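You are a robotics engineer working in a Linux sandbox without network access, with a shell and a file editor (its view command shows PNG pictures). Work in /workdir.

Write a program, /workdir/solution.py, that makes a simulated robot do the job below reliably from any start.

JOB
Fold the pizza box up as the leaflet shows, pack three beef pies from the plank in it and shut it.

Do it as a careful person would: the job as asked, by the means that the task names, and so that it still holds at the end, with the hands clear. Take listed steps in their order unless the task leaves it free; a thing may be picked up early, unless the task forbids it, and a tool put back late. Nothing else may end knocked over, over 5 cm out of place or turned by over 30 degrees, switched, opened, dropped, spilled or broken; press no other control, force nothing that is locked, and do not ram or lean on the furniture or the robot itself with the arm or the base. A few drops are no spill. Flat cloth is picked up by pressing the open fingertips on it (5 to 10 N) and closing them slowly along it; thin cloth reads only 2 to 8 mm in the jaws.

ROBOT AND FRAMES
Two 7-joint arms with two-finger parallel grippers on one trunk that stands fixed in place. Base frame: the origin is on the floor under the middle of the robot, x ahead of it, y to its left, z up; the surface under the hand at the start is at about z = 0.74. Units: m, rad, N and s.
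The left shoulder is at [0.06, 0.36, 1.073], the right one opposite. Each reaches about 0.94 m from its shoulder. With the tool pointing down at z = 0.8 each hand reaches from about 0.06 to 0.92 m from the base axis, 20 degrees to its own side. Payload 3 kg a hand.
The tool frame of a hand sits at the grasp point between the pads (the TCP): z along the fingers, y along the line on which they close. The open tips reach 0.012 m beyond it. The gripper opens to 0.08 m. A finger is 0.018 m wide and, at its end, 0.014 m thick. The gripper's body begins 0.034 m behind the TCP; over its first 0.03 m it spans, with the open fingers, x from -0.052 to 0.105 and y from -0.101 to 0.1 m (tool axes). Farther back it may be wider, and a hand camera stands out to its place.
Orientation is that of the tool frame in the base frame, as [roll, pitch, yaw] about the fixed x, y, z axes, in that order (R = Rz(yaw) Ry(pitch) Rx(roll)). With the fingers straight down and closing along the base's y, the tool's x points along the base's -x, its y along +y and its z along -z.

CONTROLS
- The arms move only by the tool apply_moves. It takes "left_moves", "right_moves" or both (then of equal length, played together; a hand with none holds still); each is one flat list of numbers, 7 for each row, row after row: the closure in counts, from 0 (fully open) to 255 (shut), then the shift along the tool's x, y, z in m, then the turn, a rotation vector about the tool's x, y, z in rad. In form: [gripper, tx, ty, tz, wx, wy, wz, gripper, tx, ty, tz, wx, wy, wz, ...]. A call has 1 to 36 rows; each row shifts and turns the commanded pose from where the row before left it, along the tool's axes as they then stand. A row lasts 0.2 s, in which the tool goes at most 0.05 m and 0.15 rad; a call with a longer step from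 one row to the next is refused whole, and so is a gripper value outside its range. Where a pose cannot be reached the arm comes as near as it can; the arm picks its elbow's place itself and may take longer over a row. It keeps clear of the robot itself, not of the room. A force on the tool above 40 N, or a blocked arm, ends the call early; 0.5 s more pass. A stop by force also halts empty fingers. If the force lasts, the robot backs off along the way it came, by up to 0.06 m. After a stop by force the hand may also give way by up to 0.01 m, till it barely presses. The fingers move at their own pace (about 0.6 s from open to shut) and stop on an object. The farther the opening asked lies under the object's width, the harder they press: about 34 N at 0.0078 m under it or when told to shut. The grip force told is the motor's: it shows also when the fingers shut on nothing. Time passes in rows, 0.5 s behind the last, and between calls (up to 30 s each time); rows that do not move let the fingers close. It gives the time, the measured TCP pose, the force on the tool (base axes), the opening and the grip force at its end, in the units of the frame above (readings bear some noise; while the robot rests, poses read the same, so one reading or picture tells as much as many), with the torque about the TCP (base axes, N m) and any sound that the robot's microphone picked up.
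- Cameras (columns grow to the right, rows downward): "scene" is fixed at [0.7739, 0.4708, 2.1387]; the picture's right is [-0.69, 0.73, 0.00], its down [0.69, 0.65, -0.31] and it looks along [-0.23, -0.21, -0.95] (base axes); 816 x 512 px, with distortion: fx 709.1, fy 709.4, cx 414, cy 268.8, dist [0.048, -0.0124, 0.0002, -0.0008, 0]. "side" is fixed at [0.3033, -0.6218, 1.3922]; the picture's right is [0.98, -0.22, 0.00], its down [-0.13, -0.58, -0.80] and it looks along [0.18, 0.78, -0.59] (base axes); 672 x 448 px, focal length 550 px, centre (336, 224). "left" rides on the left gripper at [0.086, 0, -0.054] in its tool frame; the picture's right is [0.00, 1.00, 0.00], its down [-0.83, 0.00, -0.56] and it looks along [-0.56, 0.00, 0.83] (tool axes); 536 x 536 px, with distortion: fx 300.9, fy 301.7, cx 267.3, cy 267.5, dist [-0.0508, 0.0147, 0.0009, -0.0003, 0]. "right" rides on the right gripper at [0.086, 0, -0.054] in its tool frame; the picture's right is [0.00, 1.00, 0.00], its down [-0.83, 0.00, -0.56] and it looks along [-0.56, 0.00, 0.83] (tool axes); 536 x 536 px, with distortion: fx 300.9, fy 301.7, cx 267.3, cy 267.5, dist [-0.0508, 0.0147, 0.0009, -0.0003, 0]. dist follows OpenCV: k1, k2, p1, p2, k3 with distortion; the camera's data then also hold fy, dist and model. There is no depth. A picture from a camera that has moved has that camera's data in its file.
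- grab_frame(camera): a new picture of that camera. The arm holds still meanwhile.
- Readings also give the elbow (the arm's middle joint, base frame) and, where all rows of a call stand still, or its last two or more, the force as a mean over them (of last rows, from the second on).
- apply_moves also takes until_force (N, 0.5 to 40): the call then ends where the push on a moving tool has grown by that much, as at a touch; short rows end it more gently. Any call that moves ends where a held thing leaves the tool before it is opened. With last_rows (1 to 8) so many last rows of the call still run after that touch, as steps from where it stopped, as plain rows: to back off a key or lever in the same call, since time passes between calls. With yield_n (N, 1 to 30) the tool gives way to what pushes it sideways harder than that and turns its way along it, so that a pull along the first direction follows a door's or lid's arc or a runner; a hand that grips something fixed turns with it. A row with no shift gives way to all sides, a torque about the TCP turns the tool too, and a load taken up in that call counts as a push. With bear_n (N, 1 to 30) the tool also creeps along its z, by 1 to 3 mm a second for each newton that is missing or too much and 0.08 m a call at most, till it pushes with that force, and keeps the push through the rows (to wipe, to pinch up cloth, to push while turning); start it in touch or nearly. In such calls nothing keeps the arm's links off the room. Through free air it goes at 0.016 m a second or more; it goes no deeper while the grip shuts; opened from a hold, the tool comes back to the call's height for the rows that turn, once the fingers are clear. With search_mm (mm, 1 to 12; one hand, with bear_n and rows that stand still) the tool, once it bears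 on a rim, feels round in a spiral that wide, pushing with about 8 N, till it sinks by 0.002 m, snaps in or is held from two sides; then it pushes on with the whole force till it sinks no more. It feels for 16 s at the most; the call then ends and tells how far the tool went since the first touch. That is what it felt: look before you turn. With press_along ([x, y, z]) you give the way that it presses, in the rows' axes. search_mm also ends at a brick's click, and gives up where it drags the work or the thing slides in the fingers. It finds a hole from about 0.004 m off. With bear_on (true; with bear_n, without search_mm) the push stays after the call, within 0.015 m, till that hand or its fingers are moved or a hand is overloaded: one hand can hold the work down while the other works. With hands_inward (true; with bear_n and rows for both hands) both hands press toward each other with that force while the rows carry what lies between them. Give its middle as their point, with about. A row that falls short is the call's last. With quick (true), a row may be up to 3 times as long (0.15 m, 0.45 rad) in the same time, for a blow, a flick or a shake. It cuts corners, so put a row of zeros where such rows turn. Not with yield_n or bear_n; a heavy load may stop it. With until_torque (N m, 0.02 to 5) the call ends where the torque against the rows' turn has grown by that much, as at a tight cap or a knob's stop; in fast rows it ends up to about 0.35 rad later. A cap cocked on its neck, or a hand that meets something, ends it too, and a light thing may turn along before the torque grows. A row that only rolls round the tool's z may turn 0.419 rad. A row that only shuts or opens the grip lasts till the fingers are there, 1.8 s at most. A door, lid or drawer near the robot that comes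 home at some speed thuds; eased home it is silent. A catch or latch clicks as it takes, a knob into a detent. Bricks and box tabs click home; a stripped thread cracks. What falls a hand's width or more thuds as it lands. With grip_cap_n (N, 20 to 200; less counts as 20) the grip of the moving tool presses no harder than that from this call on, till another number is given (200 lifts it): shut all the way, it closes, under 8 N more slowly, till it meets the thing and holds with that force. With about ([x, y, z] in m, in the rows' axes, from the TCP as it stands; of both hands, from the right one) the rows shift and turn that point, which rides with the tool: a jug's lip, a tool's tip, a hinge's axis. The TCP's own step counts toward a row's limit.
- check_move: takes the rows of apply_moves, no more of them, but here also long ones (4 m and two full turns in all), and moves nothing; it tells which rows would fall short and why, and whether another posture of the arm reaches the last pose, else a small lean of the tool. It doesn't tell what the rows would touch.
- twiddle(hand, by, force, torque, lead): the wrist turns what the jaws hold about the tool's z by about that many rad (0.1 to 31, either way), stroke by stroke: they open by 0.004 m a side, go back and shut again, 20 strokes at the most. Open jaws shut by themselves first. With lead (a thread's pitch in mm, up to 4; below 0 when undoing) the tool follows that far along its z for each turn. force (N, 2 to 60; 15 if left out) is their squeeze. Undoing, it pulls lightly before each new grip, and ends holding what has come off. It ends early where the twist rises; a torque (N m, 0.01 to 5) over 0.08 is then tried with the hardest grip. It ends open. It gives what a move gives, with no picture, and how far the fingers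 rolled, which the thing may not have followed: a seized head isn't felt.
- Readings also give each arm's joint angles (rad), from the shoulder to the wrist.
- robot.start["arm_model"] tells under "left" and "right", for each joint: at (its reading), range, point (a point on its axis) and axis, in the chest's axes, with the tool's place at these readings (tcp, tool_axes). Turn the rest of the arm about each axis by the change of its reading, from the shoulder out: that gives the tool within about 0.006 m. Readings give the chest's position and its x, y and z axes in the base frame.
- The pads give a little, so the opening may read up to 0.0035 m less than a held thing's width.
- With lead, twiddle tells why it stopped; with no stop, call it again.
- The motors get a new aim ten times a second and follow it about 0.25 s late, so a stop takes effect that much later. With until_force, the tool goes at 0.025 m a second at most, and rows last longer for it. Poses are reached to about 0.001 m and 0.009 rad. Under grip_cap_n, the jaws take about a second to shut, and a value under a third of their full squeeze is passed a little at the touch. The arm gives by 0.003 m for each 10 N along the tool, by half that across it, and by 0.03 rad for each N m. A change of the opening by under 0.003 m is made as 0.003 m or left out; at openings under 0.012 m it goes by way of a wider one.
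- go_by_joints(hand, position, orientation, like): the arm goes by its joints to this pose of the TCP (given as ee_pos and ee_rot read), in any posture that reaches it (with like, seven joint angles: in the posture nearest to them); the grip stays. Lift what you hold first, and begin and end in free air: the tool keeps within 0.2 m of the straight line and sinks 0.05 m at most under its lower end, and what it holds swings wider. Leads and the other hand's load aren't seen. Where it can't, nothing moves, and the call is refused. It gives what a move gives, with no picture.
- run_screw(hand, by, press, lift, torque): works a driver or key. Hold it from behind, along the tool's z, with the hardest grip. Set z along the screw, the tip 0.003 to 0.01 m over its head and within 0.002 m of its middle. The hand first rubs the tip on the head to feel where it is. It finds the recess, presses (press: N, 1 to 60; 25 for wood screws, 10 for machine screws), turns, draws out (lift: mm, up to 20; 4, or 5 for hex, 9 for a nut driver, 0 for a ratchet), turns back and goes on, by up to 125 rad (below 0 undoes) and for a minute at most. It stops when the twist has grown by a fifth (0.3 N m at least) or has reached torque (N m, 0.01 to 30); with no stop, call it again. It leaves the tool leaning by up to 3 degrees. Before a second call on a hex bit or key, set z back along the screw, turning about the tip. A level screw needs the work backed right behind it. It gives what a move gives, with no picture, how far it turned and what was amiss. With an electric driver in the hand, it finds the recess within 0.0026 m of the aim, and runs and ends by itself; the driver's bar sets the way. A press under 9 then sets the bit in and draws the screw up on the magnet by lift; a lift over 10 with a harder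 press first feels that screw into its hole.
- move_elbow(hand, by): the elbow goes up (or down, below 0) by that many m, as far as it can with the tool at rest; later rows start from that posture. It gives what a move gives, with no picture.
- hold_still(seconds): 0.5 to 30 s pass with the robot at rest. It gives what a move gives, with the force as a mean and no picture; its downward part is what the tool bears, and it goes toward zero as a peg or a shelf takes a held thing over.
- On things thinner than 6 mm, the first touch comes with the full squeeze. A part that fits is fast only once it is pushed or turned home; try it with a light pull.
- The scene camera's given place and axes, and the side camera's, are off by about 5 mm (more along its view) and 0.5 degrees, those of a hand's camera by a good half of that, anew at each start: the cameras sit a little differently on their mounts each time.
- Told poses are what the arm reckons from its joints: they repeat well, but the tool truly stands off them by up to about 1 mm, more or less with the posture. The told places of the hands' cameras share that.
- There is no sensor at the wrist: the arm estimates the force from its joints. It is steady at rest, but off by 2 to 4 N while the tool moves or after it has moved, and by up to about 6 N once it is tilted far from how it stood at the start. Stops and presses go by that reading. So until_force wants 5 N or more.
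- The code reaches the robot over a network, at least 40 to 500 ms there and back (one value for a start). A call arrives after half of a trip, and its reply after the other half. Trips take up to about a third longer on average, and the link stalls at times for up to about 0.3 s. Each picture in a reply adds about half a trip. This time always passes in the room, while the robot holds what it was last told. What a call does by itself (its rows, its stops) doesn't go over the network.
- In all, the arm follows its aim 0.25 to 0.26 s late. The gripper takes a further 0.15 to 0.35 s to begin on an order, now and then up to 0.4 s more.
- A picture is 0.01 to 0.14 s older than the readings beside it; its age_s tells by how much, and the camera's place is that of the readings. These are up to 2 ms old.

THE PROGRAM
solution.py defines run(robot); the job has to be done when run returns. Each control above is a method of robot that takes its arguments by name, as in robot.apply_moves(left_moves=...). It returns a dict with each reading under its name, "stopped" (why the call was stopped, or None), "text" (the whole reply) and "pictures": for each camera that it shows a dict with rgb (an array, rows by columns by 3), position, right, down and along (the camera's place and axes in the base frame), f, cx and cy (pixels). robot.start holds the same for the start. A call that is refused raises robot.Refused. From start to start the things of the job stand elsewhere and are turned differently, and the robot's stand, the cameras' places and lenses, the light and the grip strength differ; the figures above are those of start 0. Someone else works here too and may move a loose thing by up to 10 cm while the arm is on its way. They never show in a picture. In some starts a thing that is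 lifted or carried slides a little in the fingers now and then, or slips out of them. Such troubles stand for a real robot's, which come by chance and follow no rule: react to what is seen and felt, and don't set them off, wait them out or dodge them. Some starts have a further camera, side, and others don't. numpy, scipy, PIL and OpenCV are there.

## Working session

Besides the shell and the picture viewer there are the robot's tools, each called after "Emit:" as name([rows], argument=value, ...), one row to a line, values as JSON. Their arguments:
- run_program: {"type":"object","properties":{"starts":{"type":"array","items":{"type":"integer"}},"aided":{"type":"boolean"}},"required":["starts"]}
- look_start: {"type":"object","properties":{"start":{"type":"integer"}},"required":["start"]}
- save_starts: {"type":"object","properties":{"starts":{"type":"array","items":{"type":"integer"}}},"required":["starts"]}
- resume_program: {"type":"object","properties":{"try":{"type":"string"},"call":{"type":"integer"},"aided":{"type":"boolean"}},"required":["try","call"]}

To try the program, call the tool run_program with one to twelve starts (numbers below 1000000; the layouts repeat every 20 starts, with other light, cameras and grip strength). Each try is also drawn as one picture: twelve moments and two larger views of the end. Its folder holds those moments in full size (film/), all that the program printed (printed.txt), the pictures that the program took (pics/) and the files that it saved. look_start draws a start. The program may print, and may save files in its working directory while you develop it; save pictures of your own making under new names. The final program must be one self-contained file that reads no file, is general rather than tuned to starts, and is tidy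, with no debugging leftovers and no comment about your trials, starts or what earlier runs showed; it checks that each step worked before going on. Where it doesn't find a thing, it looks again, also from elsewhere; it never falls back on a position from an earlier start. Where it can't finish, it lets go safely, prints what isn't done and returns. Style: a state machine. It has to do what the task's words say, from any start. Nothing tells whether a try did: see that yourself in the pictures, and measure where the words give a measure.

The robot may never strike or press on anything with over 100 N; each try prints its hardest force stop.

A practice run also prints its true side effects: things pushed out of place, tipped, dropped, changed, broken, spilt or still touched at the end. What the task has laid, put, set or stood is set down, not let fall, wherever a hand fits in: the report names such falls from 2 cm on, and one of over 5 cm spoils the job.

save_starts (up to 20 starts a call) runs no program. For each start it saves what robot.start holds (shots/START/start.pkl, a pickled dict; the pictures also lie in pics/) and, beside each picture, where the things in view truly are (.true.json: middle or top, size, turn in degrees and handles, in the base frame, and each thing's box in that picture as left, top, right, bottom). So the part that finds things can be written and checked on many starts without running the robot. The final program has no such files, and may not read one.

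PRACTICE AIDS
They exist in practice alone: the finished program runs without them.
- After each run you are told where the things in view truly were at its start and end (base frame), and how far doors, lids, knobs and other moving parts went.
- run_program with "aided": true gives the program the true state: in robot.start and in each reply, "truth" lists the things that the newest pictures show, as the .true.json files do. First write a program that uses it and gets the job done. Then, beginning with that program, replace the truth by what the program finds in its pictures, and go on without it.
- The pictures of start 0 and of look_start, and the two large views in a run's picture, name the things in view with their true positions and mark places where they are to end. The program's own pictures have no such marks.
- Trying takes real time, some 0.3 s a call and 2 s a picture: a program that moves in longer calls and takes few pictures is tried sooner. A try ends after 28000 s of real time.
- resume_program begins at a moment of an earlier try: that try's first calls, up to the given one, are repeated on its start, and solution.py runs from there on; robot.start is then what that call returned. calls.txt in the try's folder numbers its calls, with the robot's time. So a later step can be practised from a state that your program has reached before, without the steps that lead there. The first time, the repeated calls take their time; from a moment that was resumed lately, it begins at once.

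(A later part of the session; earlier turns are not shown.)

```bash
cd /workdir; for s in 3 5 7 0 6; do echo == $s; grep -E "roll_front|seat_tabs|/roll" runs/074_start$s/trace.txt | head -22 | awk '!/view/' | sed -n '4,19p' | cut -c1-170 | grep -vE "rise/"; done 2>&1 | head -75
```

```text
== 3
192 roll_front/roll l[-1 194 55] e[-0.6 -0.1 0.9] F[-0 2 -0] w23 elb 51 -42 y334 fBe=93
198 roll_front/roll l[2 93 65] e[1.5 -1.1 3 ] F[1 1 7] w23 elb 64 -42 y304 top=55 inner=47 front=91 fFe=96 nFe=96
203 roll_front/roll l[1 86 23] e[1.4 -0.7 2.1] F[1 1 7] w24 elb 69 -42 y286 inner=63 front=89 top=96 fFe=90 nFe=90 fBe=95 nBe=95
206 seat_tabs/roll l[1 94 24] e[1 0.9 -0.8] F[1 1 2] w19 elb 69 -27 y291 inner=86 top=80 fS=89 nS=88
208 seat_tabs/roll l[1 94 24] e[1 0.9 8.5] F[-5 7 27] w18 elb 68 -27 y289 inner=90 front=91 top=77 fFe=92 nFe=92
209 seat_tabs/roll l[2 93 18] e[2.4 0.1 7.2] F[-1 4 22] w17 elb 69 -27 y287 inner=96 top=75 fFe=90 nFe=90
210 seat_tabs/roll l[3 93 18] e[2.6 0.2 10.1] F[-2 6 31] w17 elb 68 -27 y287 
212 seat_tabs/roll l[1 94 24] e[1 0.5 -1.2] F[1 1 -3] w17 elb 67 -27 y289 front=89
214 seat_tabs/roll l[2 94 18] e[1.7 0.4 3.2] F[1 3 11] w17 elb 68 -27 y287 
215 seat_tabs/roll l[2 94 18] e[1.8 0.4 8.2] F[-2 5 21] w17 elb 67 -27 y286 
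216 seat_tabs/roll l[2 93 18] e[2.2 0.3 11.1] F[-5 8 34] w17 elb 67 -27 y286 
219 seat_tabs/roll l[1 94 25] e[0.8 0.4 -0.6] F[0 3 -1] w70 elb 66 -27 y288 front=57 inner=57 top=53 fFe=88 nFe=88 fS=83 nS=83
220 seat_tabs/roll l[0 93 119] e[0.2 0.3 -1 ] F[0 1 -1] w70 elb 41 -27 y310 front=51 nS=80
228 roll_front/roll l[0 215 141] e[0.1 0 1.4] F[-1 -0 -0] w23 r[-1 -93 137] e[-1 0.1 -0.2] F[-2 -1 0] w80 elb -8 -15 y325 
230 roll_front/roll r[-0 -93 66] e[-0 -0.2 0.1] F[-0 -1 -1] w80 elb -8 -47 y325 
== 5
189 roll_front/roll l[0 192 56] e[0.2 0.1 0.5] F[1 -0 0] w23 elb 46 -74 y330 
195 roll_front/roll l[1 94 65] e[0.7 -0.3 3.4] F[1 1 10] w23 elb 53 -74 y296 top=51 inner=48 front=91 fBe=93 nBe=93 fFe=99 nFe=99
199 roll_front/roll l[-1 86 24] e[-0.6 -0.2 2.7] F[0 -1 9] w24 elb 59 -74 y278 inner=62 front=89 top=97 fFe=90 nFe=90
202 seat_tabs/roll l[-0 94 25] e[-0.3 0.7 0.4] F[1 0 3] w20 elb 59 -50 y282 inner=81 top=84 fS=89 nS=89
204 seat_tabs/roll l[-0 93 23] e[-0 0.1 8.2] F[-4 4 23] w20 elb 58 -50 y280 inner=84 top=80 nFe=91
205 seat_tabs/roll l[0 93 22] e[0.4 -0.3 11.5] F[-5 3 32] w20 elb 57 -50 y279 fFe=91
STOP 206 seat_tabs/roll l[1 94 18] e[0 0 0] F[1 -1 0] w18 elb 56 -50 y277 inner=90 top=78 fFe=90 nFe=90
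219 roll_front/roll l[-1 215 140] e[-0.5 -0.5 0.5] F[1 -2 0] w23 r[-0 -93 137] e[-0.4 -0.1 0.1] F[1 0 1] w80 elb -5 -25 y326 
221 roll_front/roll r[1 -93 66] e[0.7 0.5 -0.4] F[1 -0 0] w80 elb -5 -75 y326 
225 roll_front/roll r[1 -93 51] e[0.6 0.6 7.7] F[-2 -1 22] w58 elb -5 -78 y326 fS=92 nS=92
226 roll_front/roll l[-1 176 33] e[-0.5 0.4 -1.2] F[0 -2 0] w23 elb 50 -77 y316 
231 roll_front/roll l[-0 97 61] e[-0.3 2.7 -1.2] F[1 7 -2] w21 elb 51 -78 y293 front=90 back=4 fBe=114 nBe=118
STOP 235 roll_front/roll l[2 89 41] e[0 0 0] F[1 -1 1] w23 elb 58 -78 y286 front=58 nFe=87 fBe=100 nBe=96 back=0 fS=83 nS=81
248 roll_front/roll l[-1 216 141] e[-0.7 0.8 1.1] F[1 -0 -0] w23 r[0 -92 137] e[0.2 1.4 0.1] F[0 -2 -0] w80 elb 7 -2 y317 
249 roll_front/roll r[1 -93 66] e[0.9 -0 0.2] F[0 1 1] w80 elb 7 -62 y317 
== 7
210 roll_front/roll l[-1 192 55] e[-0.7 0.2 -0.4] F[0 -1 1] w23 elb 43 -50 y326 
216 roll_front/roll l[1 93 66] e[0.5 -1 4.1] F[2 1 9] w23 elb 50 -50 y293 top=46 inner=53 front=91 nBe=93 fBe=93 nFe=96 fFe=95
221 roll_front/roll l[-0 87 28] e[-0.1 0.3 7.5] F[-2 7 20] w21 elb 54 -50 y276 inner=72 top=89 nFe=90 fFe=91
225 seat_tabs/roll l[0 91 28] e[0.1 -2.1 3.4] F[-2 -1 8] w19 elb 54 -31 y278 inner=80 front=89 top=84
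226 seat_tabs/roll l[1 91 25] e[0.5 -2.4 10.1] F[-4 3 24] w18 elb 54 -31 y276 inner=88 top=78
228 seat_tabs/roll l[1 91 19] e[1.2 -1.9 7.6] F[1 2 15] w16 elb 52 -31 y272 inner=97 top=74
229 seat_tabs/roll l[1 91 19] e[1.2 -1.8 10.6] F[-1 3 26] w16 elb 52 -31 y272 
232 seat_tabs/roll l[-1 93 25] e[-0.7 -0 0.4] F[0 1 -1] w15 elb 52 -31 y276 inner=100 top=72
234 seat_tabs/roll l[0 93 19] e[0.2 -0.3 3.8] F[-2 2 10] w14 elb 50 -31 y271 inner=102
235 seat_tabs/roll l[0 93 19] e[0.4 -0.4 8.9] F[-3 6 21] w14 elb 51 -31 y272 
236 seat_tabs/roll l[1 93 19] e[0.7 -0.6 11.8] F[-6 7 30] w14 elb 55 -31 y275 
239 seat_tabs/roll l[-1 94 26] e[-0.9 0.4 0.5] F[-1 1 1] w70 elb 57 -31 y281 front=57 inner=61 top=48 fFe=88 nFe=88 fS=82 nS=82
240 seat_tabs/roll l[-0 93 120] e[-0.3 0.2 0.1] F[1 1 -0] w70 elb 34 -31 y305 front=51 nS=80
250 roll_front/roll l[-0 215 140] e[-0.2 0.4 0.4] F[-1 0 -0] w23 r[-0 -93 137] e[-0.4 0.6 0.2] F[-2 -1 3] w80 elb -5 -17 y327 
251 roll_front/roll r[-0 -93 65] e[-0.1 -0.3 -0.8] F[0 -0 2] w80 elb -5 -47 y327 
== 0
199 roll_front/roll l[-1 192 54] e[-0.6 -0.6 -0.1] F[1 0 2] w22 elb 18 -44 y304 
205 roll_front/roll l[1 94 66] e[0.8 -0.8 4.4] F[1 1 10] w22 elb 24 -44 y272 top=44 inner=52 front=91 nFe=98 fFe=98
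209 roll_front/roll l[-0 86 23] e[-0 -0.5 2.3] F[1 3 6] w23 elb 26 -44 y251 inner=85 top=76 nFe=91 fFe=91 fBe=95 nBe=97 fS=88
212 seat_tabs/roll l[-0 93 24] e[-0.4 -0 -0.8] F[2 -0 0] w9 elb 25 -27 y254 inner=110 top=70
214 seat_tabs/roll l[0 93 18] e[0.5 -0.6 3.3] F[-1 3 11] w9 elb 25 -27 y251 inner=107 top=73
215 seat_tabs/roll l[1 93 17] e[0.8 -0.7 6.4] F[-3 4 19] w9 elb 25 -27 y250 inner=101 top=79
216 seat_tabs/roll l[1 92 17] e[0.9 -0.8 9.1] F[-6 5 25] w9 elb 24 -27 y249 inner=99 top=81
218 seat_tabs/roll l[-0 93 26] e[-0.3 0.1 -0.4] F[1 1 2] w71 elb 26 -27 y255 
219 seat_tabs/roll l[-1 93 120] e[-0.5 0.3 -0.3] F[1 -0 2] w71 elb 15 -27 y290 
== 6
234 roll_front/roll l[0 193 55] e[0.1 0.3 0.4] F[-0 0 2] w23 elb 52 -33 y335 inner=35 front=35
241 roll_front/roll l[1 92 65] e[0.6 -2.3 2.8] F[2 0 9] w23 elb 65 -34 y304 top=52 inner=50 front=91 fBe=96 nBe=95 fFe=93
245 roll_front/roll l[-0 86 23] e[-0 -0.2 2.3] F[-0 2 7] w22 elb 70 -33 y286 inner=78 top=85 fFe=91 fS=89
249 seat_tabs/roll l[-0 92 24] e[-0.3 -0.7 -0.6] F[-1 1 -1] w9 elb 70 -20 y290 inner=108 top=72 nFe=90
250 seat_tabs/roll l[-0 92 23] e[-0.3 -0.8 7.8] F[-6 5 22] w9 elb 69 -20 y288 inner=107 top=73
253 seat_tabs/roll l[1 91 17] e[0.9 -2.6 6.4] F[-1 -1 15] w9 elb 69 -20 y285 inner=99 top=82
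256 seat_tabs/roll l[-1 92 25] e[-0.6 -0.7 -0.7] F[-0 -0 0] w70 elb 70 -20 y290 
257 seat_tabs/roll l[-0 93 119] e[-0.3 -0.1 -0.7] F[1 0 -2] w70 elb 43 -20 y312 
```

```bash
cd /workdir; for s in 0 6 4; do echo == $s; grep -E "fold_wings|wings" runs/074_start$s/trace.txt | grep -vE "line_up|fall_out" | cut -c1-200 | sed 's/fold_wings//; s/elb.*y[0-9]* //' | head -22; done; echo; grep -B4 "STOP 58" runs/074_start6/trace.txt | cut -c1-200;  grep -B5 "STOP 282" runs/074_start4/trace.txt | cut -c1-200; grep -B3 "STOP 424" runs/074_start0/trace.txt | cut -c1-200
```

```text
== 0
232 buckle/ l[-135 -240 15] e[-7.2 0.3 -2.3] F[-12 2 1] w40 r[133 -240 17] e[5.3 -0.3 2 ] F[13 -1 -2] w40 
237 buckle/ l[-142 -239 24] e[-1.6 0.5 -1.1] F[2 -0 1] w40 r[141 -240 24] e[0.2 -0.4 -0.2] F[1 -1 -1] w40 fW=14 nW=14
238 /wings l[-143 -241 14] e[-1.8 -0.6 -0.1] F[1 -0 1] w40 r[142 -239 15] e[0.7 0.6 0.8] F[-1 1 0] w40 
241 /wings l[-97 -241 33] e[-2.9 -1.3 9.9] F[-10 6 21] w40 r[98 -241 27] e[4.2 -1 3.8] F[9 -1 5] w40 fW=122 nW=76
242 /wings l[-141 -239 31] e[0.3 0.9 -0.6] F[1 1 0] w40 r[141 -240 31] e[0.3 -0.4 -0.3] F[-1 3 -1] w40 fW=61 nW=36
== 6
274 buckle/ l[-135 -240 17] e[-7.3 -0.1 -1.1] F[-14 0 -0] w40 r[133 -239 18] e[4.9 0.7 1.9] F[14 -1 -1] w40 
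279 buckle/ l[-141 -239 25] e[-0.4 0.6 -0.2] F[-1 -0 0] w40 r[140 -239 25] e[-0.6 1 -0.3] F[-1 -0 -0] w40 
280 /wings l[-142 -240 16] e[-0.7 0.2 1.6] F[-0 -2 1] w40 r[140 -240 14] e[-0.6 0.3 0 ] F[-0 -1 -0] w40 
284 /wings l[-94 -240 22] e[0.3 0.2 -1.2] F[0 -0 0] w40 r[94 -240 23] e[-0 -0 -0.3] F[1 -1 -0] w40 
286 /wings l[-141 -240 30] e[0.2 0.4 -1.8] F[0 1 -1] w40 r[141 -240 31] e[-0 0.3 -0.3] F[-2 -1 -1] w40 
303 buckle/ l[-135 -241 17] e[-7.6 -0.6 -1.3] F[-11 1 0] w40 r[132 -240 18] e[4.5 -0.1 1.3] F[12 -1 -1] w40 
308 buckle/ l[-142 -240 25] e[-1.1 0.1 -0.5] F[-0 -1 1] w40 r[141 -240 25] e[-0.2 -0.5 -0.7] F[-0 -1 -0] w40 fW=16 nW=12
309 /wings l[-142 -240 14] e[-1.1 -0.1 -0.3] F[0 -0 -0] w40 r[140 -241 13] e[-0.7 -0.9 -0.7] F[-0 -1 0] w40 
312 /wings l[-99 -242 32] e[-5.3 -2.3 8.5] F[-13 4 18] w40 r[98 -240 28] e[3.8 -0 4.2] F[8 -3 4] w40 fW=133 nW=68
314 /wings l[-141 -241 31] e[0.4 -0.5 -0.5] F[1 -1 -2] w40 r[141 -240 31] e[0.3 0.3 0.1] F[-1 0 0] w40 fW=68 nW=32
326 /wings l[-141 -240 24] e[-0.1 0.4 0.8] F[0 0 -0] w40 r[140 -241 37] e[-0.7 -1.3 0.5] F[-2 -2 1] w40 
329 /wings l[-98 -242 28] e[-4.2 -2.3 4.8] F[-12 1 10] w40 r[97 -240 26] e[2.9 0.1 2.4] F[7 -2 3] w40 fW=152 nW=56
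331 /wings l[-140 -239 31] e[0.6 0.5 -0.7] F[1 0 0] w40 r[141 -240 31] e[0.3 0.4 -0 ] F[-1 -1 -0] w40 fW=79 nW=32
== 4
250 buckle/ l[-135 -241 15] e[-6.8 -1.1 -1.5] F[-11 -0 -0] w40 r[133 -240 18] e[5.7 -0.3 2.2] F[12 -1 0] w40 
254 buckle/ l[-142 -240 24] e[-0.7 -0.2 -0.4] F[0 0 -1] w40 r[141 -240 25] e[0.2 0.5 0.3] F[-1 1 1] w40 nW=15 fW=14
255 /wings l[-142 -241 13] e[-1 -0.5 -0.5] F[-0 -2 1] w40 r[141 -240 15] e[0.1 0.2 0.8] F[-1 1 -1] w40 
258 /wings l[-99 -243 34] e[-5.2 -3.1 10.6] F[-11 5 21] w41 r[98 -240 25] e[4.5 -0 2.1] F[10 2 3] w40 fW=88 nW=87
260 /wings l[-141 -240 32] e[-0.4 0.4 0.2] F[2 -0 2] w40 r[142 -240 31] e[0.7 -0 -0.1] F[1 0 0] w40 fW=44 nW=43

47 view/look l[-1 70 200] e[-1.2 0.1 0.5] F[0 -1 -1] w80 r[-0 -229 200] e[-0.3 0.8 0 ] F[0 -1 -0] w80 elb 32 -4 y301 
52 line_up/fold_sides l[150 19 120] e[0.3 -0.7 -0.3] F[-0 -0 0] w80 r[-151 -21 120] e[-0.8 -0.7 -0.3] F[0 -1 -0] w80 elb 49 1 y268 
54 feel_table/buckle l[153 1 16] e[1 0.7 0.1] F[0 -0 -0] w40 r[-152 -0 17] e[-0.1 -0.4 0.8] F[0 -1 -0] w40 elb 41 -29 y231 
56 feel_table/buckle l[152 0 13] e[-0.1 0.3 3 ] F[-2 1 5] w40 r[-152 1 13] e[-0.2 0.7 3 ] F[-1 -3 8] w40 elb 41 -30 y230 
STOP 58 buckle/fold_sides l[148 -0 14] e[0 0 0] F[1 1 1] w40 r[-149 1 13] e[0 0 0] F[-1 -0 -0] w40 elb 41 -29 y230 
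271 press/fold_flap l[-1 -180 19] e[-0.5 -0.1 0.3] F[3 1 2] w80 elb 63 -9 y160 
273 press/fold_flap l[ 0 -181 15] e[0.4 -0.5 7.9] F[-1 3 15] w80 elb 63 -9 y159 
274 feel_table/lift_edge r[-0 -378 15] e[-0.4 1 -0.2] F[-0 0 0] w20 elb 63 23 y159 
277 feel_table/lift_edge r[ 0 -378 13] e[0.4 0.2 2.6] F[1 2 6] w20 elb 63 22 y159 
279 lift_edge/fold_flap r[ 1 -373 16] e[0.8 -5.6 0.3] F[2 -16 1] w20 elb 62 25 y159 flap=3
STOP 282 lift_edge/fold_flap r[-0 -365 38] e[0 0 0] F[2 -1 1] w20 elb 63 19 y159 flap=15
413 line_up/shut_lid l[-150 -222 240] e[-0.2 0.4 -0.4] F[1 0 1] w80 r[150 -263 239] e[-0.2 -0.4 -1.3] F[-1 2 -0] w80 elb -1 -12 y179 
415 shut_lid/shut l[-143 -253 144] e[-0.5 0.6 -0.1] F[2 -0 1] w0 r[130 -246 153] e[-0.1 -0.4 0.6] F[2 2 -2] w0 elb -12 -44 y131 
417 shut_lid/shut l[-100 -244 157] e[-2 -1.5 1.6] F[-5 -0 2] w0 r[100 -243 156] e[2.4 -0.3 0.6] F[7 2 -1] w0 elb -12 -36 y136 fW=107 nW=83
STOP 424 shut_lid/shut l[-99 69 134] e[0 0 0] F[-4 -0 2] w0 r[106 74 148] e[0 0 0] F[-2 -0 9] w0 elb 3 -81 y299 nW=70 fW=109 lid=42 top=75 nBe=95 inner=104
```

```bash
cd /workdir; awk '($1>=424 && $1<=453) || ($2>=424 && $2<=453)' runs/074_start0/trace.txt | cut -c1-220; for s in 3 5 7; do awk -v a=$( [ $s = 3 ] && echo 180 || ([ $s = 5 ] && echo 177 || echo 197)) '$2>=a && $2<=a+28' runs/074_start$s/calls.txt | tr '\n' ';' | sed 's/ s apply_moves//g'; echo; done
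```

```text
STOP 424 shut_lid/shut l[-99 69 134] e[0 0 0] F[-4 -0 2] w0 r[106 74 148] e[0 0 0] F[-2 -0 9] w0 elb 3 -81 y299 nW=70 fW=109 lid=42 top=75 nBe=95 inner=104
425 back_out/let_go l[-100 59 145] e[-1.8 0.8 -2.8] F[-4 -0 -4] w0 r[102 56 150] e[4.2 -2 2.1] F[8 1 6] w0 elb 1 -79 y301 nW=77 fW=105 nBe=93
427 fall_out/let_go l[-73 150 192] e[2.9 -0.5 2 ] F[1 1 1] w0 r[71 -73 191] e[-4.5 0.6 -3.9] F[-1 -1 -0] w0 elb 17 -24 y366 fW=62 lid=14 back=32
430 view/look l[-0 70 200] e[-0.4 -0.3 0.4] F[0 1 2] w80 r[21 -228 281] e[0.8 1.5 0.9] F[-0 2 0] w80 elb -9 10 y263 
433 line_up/shut_lid l[-150 -214 240] e[-0.2 -0.2 0.3] F[0 1 1] w80 r[150 -255 239] e[-0.2 -0.7 -0.8] F[-1 2 -1] w80 elb -4 -4 y232 nW=44
435 shut_lid/shut l[-120 -235 161] e[0.2 -0.3 -0.2] F[1 -1 1] w0 r[129 -238 159] e[-0.3 -1 0.5] F[1 2 0] w0 elb -14 -32 y183 lid=16 back=26
437 shut_lid/shut l[-98 -234 162] e[0.2 0.3 0.2] F[-2 -1 0] w0 r[98 -233 162] e[0.6 0.6 0.4] F[2 1 -1] w0 elb -16 -26 y178 fW=80
445 shut_lid/shut l[-98 93 72] e[-0.5 -0.2 0 ] F[1 1 0] w0 r[99 94 70] e[1.4 -0.1 -1.1] F[1 1 -1] w0 elb -15 -73 y262 fW=60 lid=11 flap=98 back=0
447 shut_lid/shut l[-129 94 72] e[0.6 0.3 0.1] F[1 0 0] w0 r[131 93 70] e[0.7 -0.5 -1.5] F[0 2 -0] w0 elb -24 -66 y256 
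449 fall_out/shut_lid l[-76 151 160] e[0.1 0.5 -0.2] F[-0 1 1] w0 r[76 -37 159] e[0.1 -0.5 -0.9] F[-0 0 -2] w0 elb 2 -30 y342 
452 view/look l[-0 71 200] e[-0.2 0.9 0.2] F[1 0 -0] w80 r[20 -228 281] e[0.4 1.9 1.2] F[1 2 -1] w80 elb 3 8 y283 
104 180.5;105 181.5 s move_elbow;106 181.6 s grab_frame;107 181.8 s grab_frame;108 182.0 s grab_frame;109 182.2 s grab_frame;110 185.1;111 186.3;112 190.6;113 191.8;114 198.0;115 202.7;116 204.1;117 206.2;118 207.6;
103 178.3;104 178.4 s grab_frame;105 178.5 s grab_frame;106 178.6 s grab_frame;107 178.7 s grab_frame;108 181.5;109 182.6;110 186.8;111 188.7;112 194.8;113 198.8;114 200.2;115 202.1;116 203.5;117 204.6;
103 198.4;104 198.7 s grab_frame;105 199.1 s grab_frame;106 199.5 s grab_frame;107 199.9 s grab_frame;108 203.1;109 204.4;110 208.8;111 210.1;112 216.5;113 220.8;114 222.4;115 224.6;
```

```bash
cd /workdir; ls; ls src dev; wc -l src/*; cat dev/mk2.sh; cat src/a_head.py
```

```text
__pycache__
dev
pics
runs
shots
solution.py
src
start0
summ.py
dev:
cam.py
e1.py
e10.py
e11.py
e12.py
e13.py
e14.py
e15.py
e16.py
e17.py
e2.py
e3.py
e4.py
e5.py
e6.py
e7.py
e8.py
e9.py
geo.py
last.sh
lib0.py
lib1.py
lib2.py
lib3.py
lib4.py
maps.py
mk.sh
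mk2.sh
mont.py
res.py
run.py
x1.py
x2.py
x3.py
x4.py

src:
a_head.py
b_arms.py
e_fold.py
f_job.py
x_truth.py
   73 src/a_head.py
  171 src/b_arms.py
  403 src/e_fold.py
  216 src/f_job.py
   89 src/x_truth.py
  952 total
#!/bin/bash
cd /workdir; cat src/a_head.py src/b_arms.py src/e_fold.py src/f_job.py src/x_truth.py > solution.py; echo "Eyes = TruthEyes" >> solution.py; [ -n "$1" ] && cat $1 >> solution.py; python -m py_compile solution.py
"""Fold a pizza box as its leaflet shows, pack three pies in it and shut it.

Lengths are in mm and angles in degrees. The box frame has its origin on the table under the middle of the
box's floor, u across the box (away from the robot), v toward the front wall and z up.
"""
import re

import cv2
import numpy as np
from scipy.spatial.transform import Rotation

HANDS = ('left', 'right')
SHOULDER = {'left': (60.0, 360.0), 'right': (60.0, -360.0)}
TABLE_Z = 740.0
UP = np.array([0.0, 0.0, 1.0])
TIP = 12.0              # the fingertips reach this far beyond the TCP
FINGER_HALF = 9.0       # half the width of a finger
FINGER_THICK = 14.0

CARD = 3.0
SIDE_HINGE, SIDE_DEPTH = 91.5, 47.5
EAR_HINGE = 93.2
WALL_HINGE, WALL_HEIGHT = 96.5, 48.3
TOP_WIDTH, INNER_DEPTH = 6.7, 45.0
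LID_LENGTH = 183.2
WING_HINGE, WING_DEPTH = 87.1, 38.0
FLAP_DEPTH = 37.5
FLAP_HINGE = WALL_HINGE + WALL_HEIGHT + LID_LENGTH
SIDE = {1: 'far', -1: 'near'}
END = {1: 'front', -1: 'back'}


def vec(*values):
    return np.array(values, float)


def sin(angle):
    return np.sin(np.radians(angle))


def cos(angle):
    return np.cos(np.radians(angle))


def turn(rotation_vector):
    """The matrix of a rotation vector given in degrees."""
    return Rotation.from_rotvec(np.radians(rotation_vector)).as_matrix()


def tool(yaw, lean=(0, 0)):
    """Fingers down. At yaw 0 the camera is on the robot's side; the wrist leans toward (u, v) by `lean`."""
    return turn((-lean[1], lean[0], 0)) @ turn((0, 0, yaw)) @ np.diag([-1.0, 1.0, -1.0])


class Trouble(Exception):
    """A step could not go on as planned."""


class Frame:
    """A place and heading on the table."""

    def __init__(self, x=0.0, y=0.0, heading=0.0):
        self.origin = vec(x, y, TABLE_Z)
        self.heading = heading
        self.axes = turn((0, 0, heading))

    def to_base(self, points):
        return np.asarray(points, float) @ self.axes.T + self.origin

    def from_base(self, points):
        return (np.asarray(points, float) - self.origin) @ self.axes
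```

```bash
cd /workdir; cat src/b_arms.py
```

```text
class Arms:
    """Moves the hands through waypoints (place, orientation, opening) given in a frame on the table.

    A waypoint may leave out its last entries or hold None: these stay as they are.
    """

    def __init__(self, robot):
        self.robot = robot
        self.reply = robot.start
        self.frame = Frame()
        self.clicks = 0
        self.aim = {hand: self.measured(hand) for hand in HANDS}
        self.opening = {hand: min(80.0, self.width(hand)) for hand in HANDS}
        self.trail = {hand: [] for hand in HANDS}       # the poses passed since the hand was last in free air

    def measured(self, hand):
        return (1000 * vec(*self.reply[hand + '_ee_pos']),
                Rotation.from_euler('xyz', self.reply[hand + '_ee_rot']).as_matrix())

    def place(self, hand):
        return self.frame.from_base(self.measured(hand)[0])

    def aimed(self, hand):
        place, axes = self.aim[hand]
        return self.frame.from_base(place), self.frame.axes.T @ axes

    def give(self, hand):
        """How far the hand is pushed off its aim."""
        return self.place(hand) - self.aimed(hand)[0]

    def width(self, hand):
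        return 1000 * self.reply[hand + '_grip_width']

    def grip_force(self, hand):
        return self.reply[hand + '_gripper_force']

    def _take(self, reply):
        self.reply = reply
        heard = [line for line in reply['text'].splitlines() if 'heard' in line]
        self.clicks += sum(line.count('click') for line in heard)

    def _filled(self, hand, way):
        (place, axes), opening, full = self.aim[hand], self.opening[hand], []
        for point in [way] if isinstance(way, tuple) else way:
            p, r, w = point + (None,) * (3 - len(point))
            place = place if p is None else self.frame.to_base(p)
            axes = axes if r is None else self.frame.axes @ r
            opening = opening if w is None else w
            full.append((place, axes, opening))
        return full

    def move(self, ways, step=40.0, swing=7.5):
        """Play the hands' ways together, in rows of at most `step` mm and `swing` degrees."""
        ways = {hand: self._filled(hand, way) for hand, way in ways.items()}
        poses = {hand: [self.aim[hand] + (self.opening[hand],)] for hand in ways}
        for index in range(max(map(len, ways.values()))):
            legs = {}
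            for hand, way in ways.items():
                (p0, r0, _), (p1, r1, opening) = poses[hand][-1], way[min(index, len(way) - 1)]
                legs[hand] = p0, r0, p1 - p0, Rotation.from_matrix(r0.T @ r1).as_rotvec(degrees=True), opening
            size = max(max(np.linalg.norm(leg[2]) / step, np.linalg.norm(leg[3]) / swing) for leg in legs.values())
            count = max(1, int(np.ceil(size - 1e-6)))
            for hand, (p0, r0, shift, spin, opening) in legs.items():
                poses[hand] += [(p0 + shift * k / count, r0 @ turn(spin * k / count), opening)
                                for k in range(1, count + 1)]
        for first in range(0, len(next(iter(poses.values()))) - 1, 36):
            self._play({hand: chain[first:first + 37] for hand, chain in poses.items()})

    def _play(self, chains):
        rows = {}
        for hand, chain in chains.items():
            rows[hand + '_moves'] = [
                float(value) for (p0, r0, _), (p1, r1, opening) in zip(chain, chain[1:])
                for value in (round(255 * (1 - opening / 80)), *(r0.T @ (p1 - p0) / 1000),
                              *Rotation.from_matrix(r0.T @ r1).as_rotvec())]
        self._take(self.robot.apply_moves(**rows))
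        why = self.reply['stopped'] or ('out of reach' if 'out of reach' in self.reply['text'] else None)
        for hand, chain in chains.items():
            self.aim[hand] = self.measured(hand) if why else chain[-1][:2]
            reached = np.argmin([np.linalg.norm(pose[0] - self.aim[hand][0]) for pose in chain]) if why else len(chain) - 1
            self.opening[hand] = chain[reached][2]
            self.trail[hand] += chain[:reached]
        if why and 'left the tool' not in why:
            raise Trouble(why)
        if why and len(chain) > 2:      # a light touch sets this stop off too; the eyes tell what is held
            row = min(max(2, int(re.search(r'row (\d+)', why + ' row 2').group(1))), len(chain) - 1)
            self.move({hand: self._waypoints(chain[row:]) for hand, chain in chains.items()})

    def _waypoints(self, poses):
        return [(self.frame.from_base(place), self.frame.axes.T @ axes, opening) for place, axes, opening in poses]

    def fly(self, ways, **pace):
        """Move through free air, and reckon on from where the hands arrive."""
        try:
            self.move(ways, **pace)
        finally:
            for hand in ways:
                self.trail[hand] = []
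        for hand in ways:
            place, axes = self.measured(hand)
            astray = Rotation.from_matrix(axes.T @ self.aim[hand][1]).magnitude() > 0.015
            self.aim[hand] = place, axes if astray else self.aim[hand][1]

    def trust_heights(self):
        for hand, (place, axes) in self.aim.items():
            self.aim[hand] = vec(*place[:2], self.measured(hand)[0][2]), axes

    def back_out(self, distance=15):
        """Retrace the last bit of the hands' ways, to take the load off."""
        ways = {}
        for hand, trail in self.trail.items():
            far = [i for i, pose in enumerate(trail) if np.linalg.norm(pose[0] - self.aim[hand][0]) > distance]
            way = trail[far[-1] if far else 0:][::-1]
            if way:
                ways[hand] = self._waypoints(way)
        if ways:
            self.fly(ways)

    def grip(self, hand, opening):
        self.move({hand: [(None, None, opening)] * 4})

    def wait(self, seconds):
        self._take(self.robot.hold_still(seconds=seconds))

    def elbow_aside(self, hand):
        reach = self.measured(hand)[0][:2] - SHOULDER[hand]
        elbow = 1000 * vec(*self.reply[hand + '_elbow'][:2]) - SHOULDER[hand]
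        return abs(reach[0] * elbow[1] - reach[1] * elbow[0]) / np.linalg.norm(reach)

    def lift_elbows(self, limit=40):
        """Bring back elbows that have swung aside, where they could meet the room."""
        for hand in HANDS:
            if self.elbow_aside(hand) > limit:
                self._take(self.robot.move_elbow(hand=hand, by=0.3))
                self.aim[hand] = self.measured(hand)
            if self.elbow_aside(hand) > 150 and self.place(hand)[2] > 200:
                place, axes = self.measured(hand)
                mirror, reach = (-1 if hand == 'left' else 1), place[:2] - SHOULDER[hand]
                bearing, yaw = np.arctan2(reach[1], reach[0]), np.arctan2(-axes[0, 1], axes[1, 1])
                like = [mirror * bearing, 0, 0, 2.3, 0, 0.9, mirror * (bearing - yaw)]
                try:
                    self._take(self.robot.go_by_joints(hand=hand, position=list(place / 1000), like=like,
                                                       orientation=self.reply[hand + '_ee_rot']))
                except self.robot.Refused:
                    continue
                self.aim[hand] = self.measured(hand)

    def press(self, hand, u, v, axes, opening, depth, hover=110):
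        """Set the fingertips on flat card and aim `depth` below it."""
        corners = [(x, y, TIP) for x in (-FINGER_HALF, FINGER_HALF)
                   for y in (-opening / 2 - FINGER_THICK, opening / 2 + FINGER_THICK)]
        touch = CARD - min((axes @ corner)[2] for corner in corners)
        self.fly({hand: [(vec(u, v, hover), axes, opening), (vec(u, v, touch + 8),), (vec(u, v, touch + 3),)]})
        self.move({hand: (vec(u, v, touch - depth),)}, step=2.5)
        if abs(self.give(hand)[2] - depth) > 3.5:
            raise Trouble('the fingertips did not come down on flat card')

    def feel_table(self, poses):
        """Touch the table at waypoints that are reckoned to lie on it; tells how much higher each hand finds it."""
        self.fly({hand: [(place + height * UP, *rest) for height in (70, 8, 3, 3)] for hand, (place, *rest) in poses.items()})
        self.move({hand: [(pose[0] - 2.5 * UP,)] * 2 for hand, pose in poses.items()}, step=1)
        level = {hand: self.give(hand)[2] - 2.5 for hand in poses}
        if max(map(abs, level.values())) > 1.8:
            raise Trouble('a finger did not come down on the bare table')
        return level

    def rise(self, hand, height=110):
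        place, _ = self.aimed(hand)
        self.fly({hand: [(place + 6 * UP,), (place + 14 * UP,), (vec(*place[:2], max(height, place[2] + 14)),)]})
```

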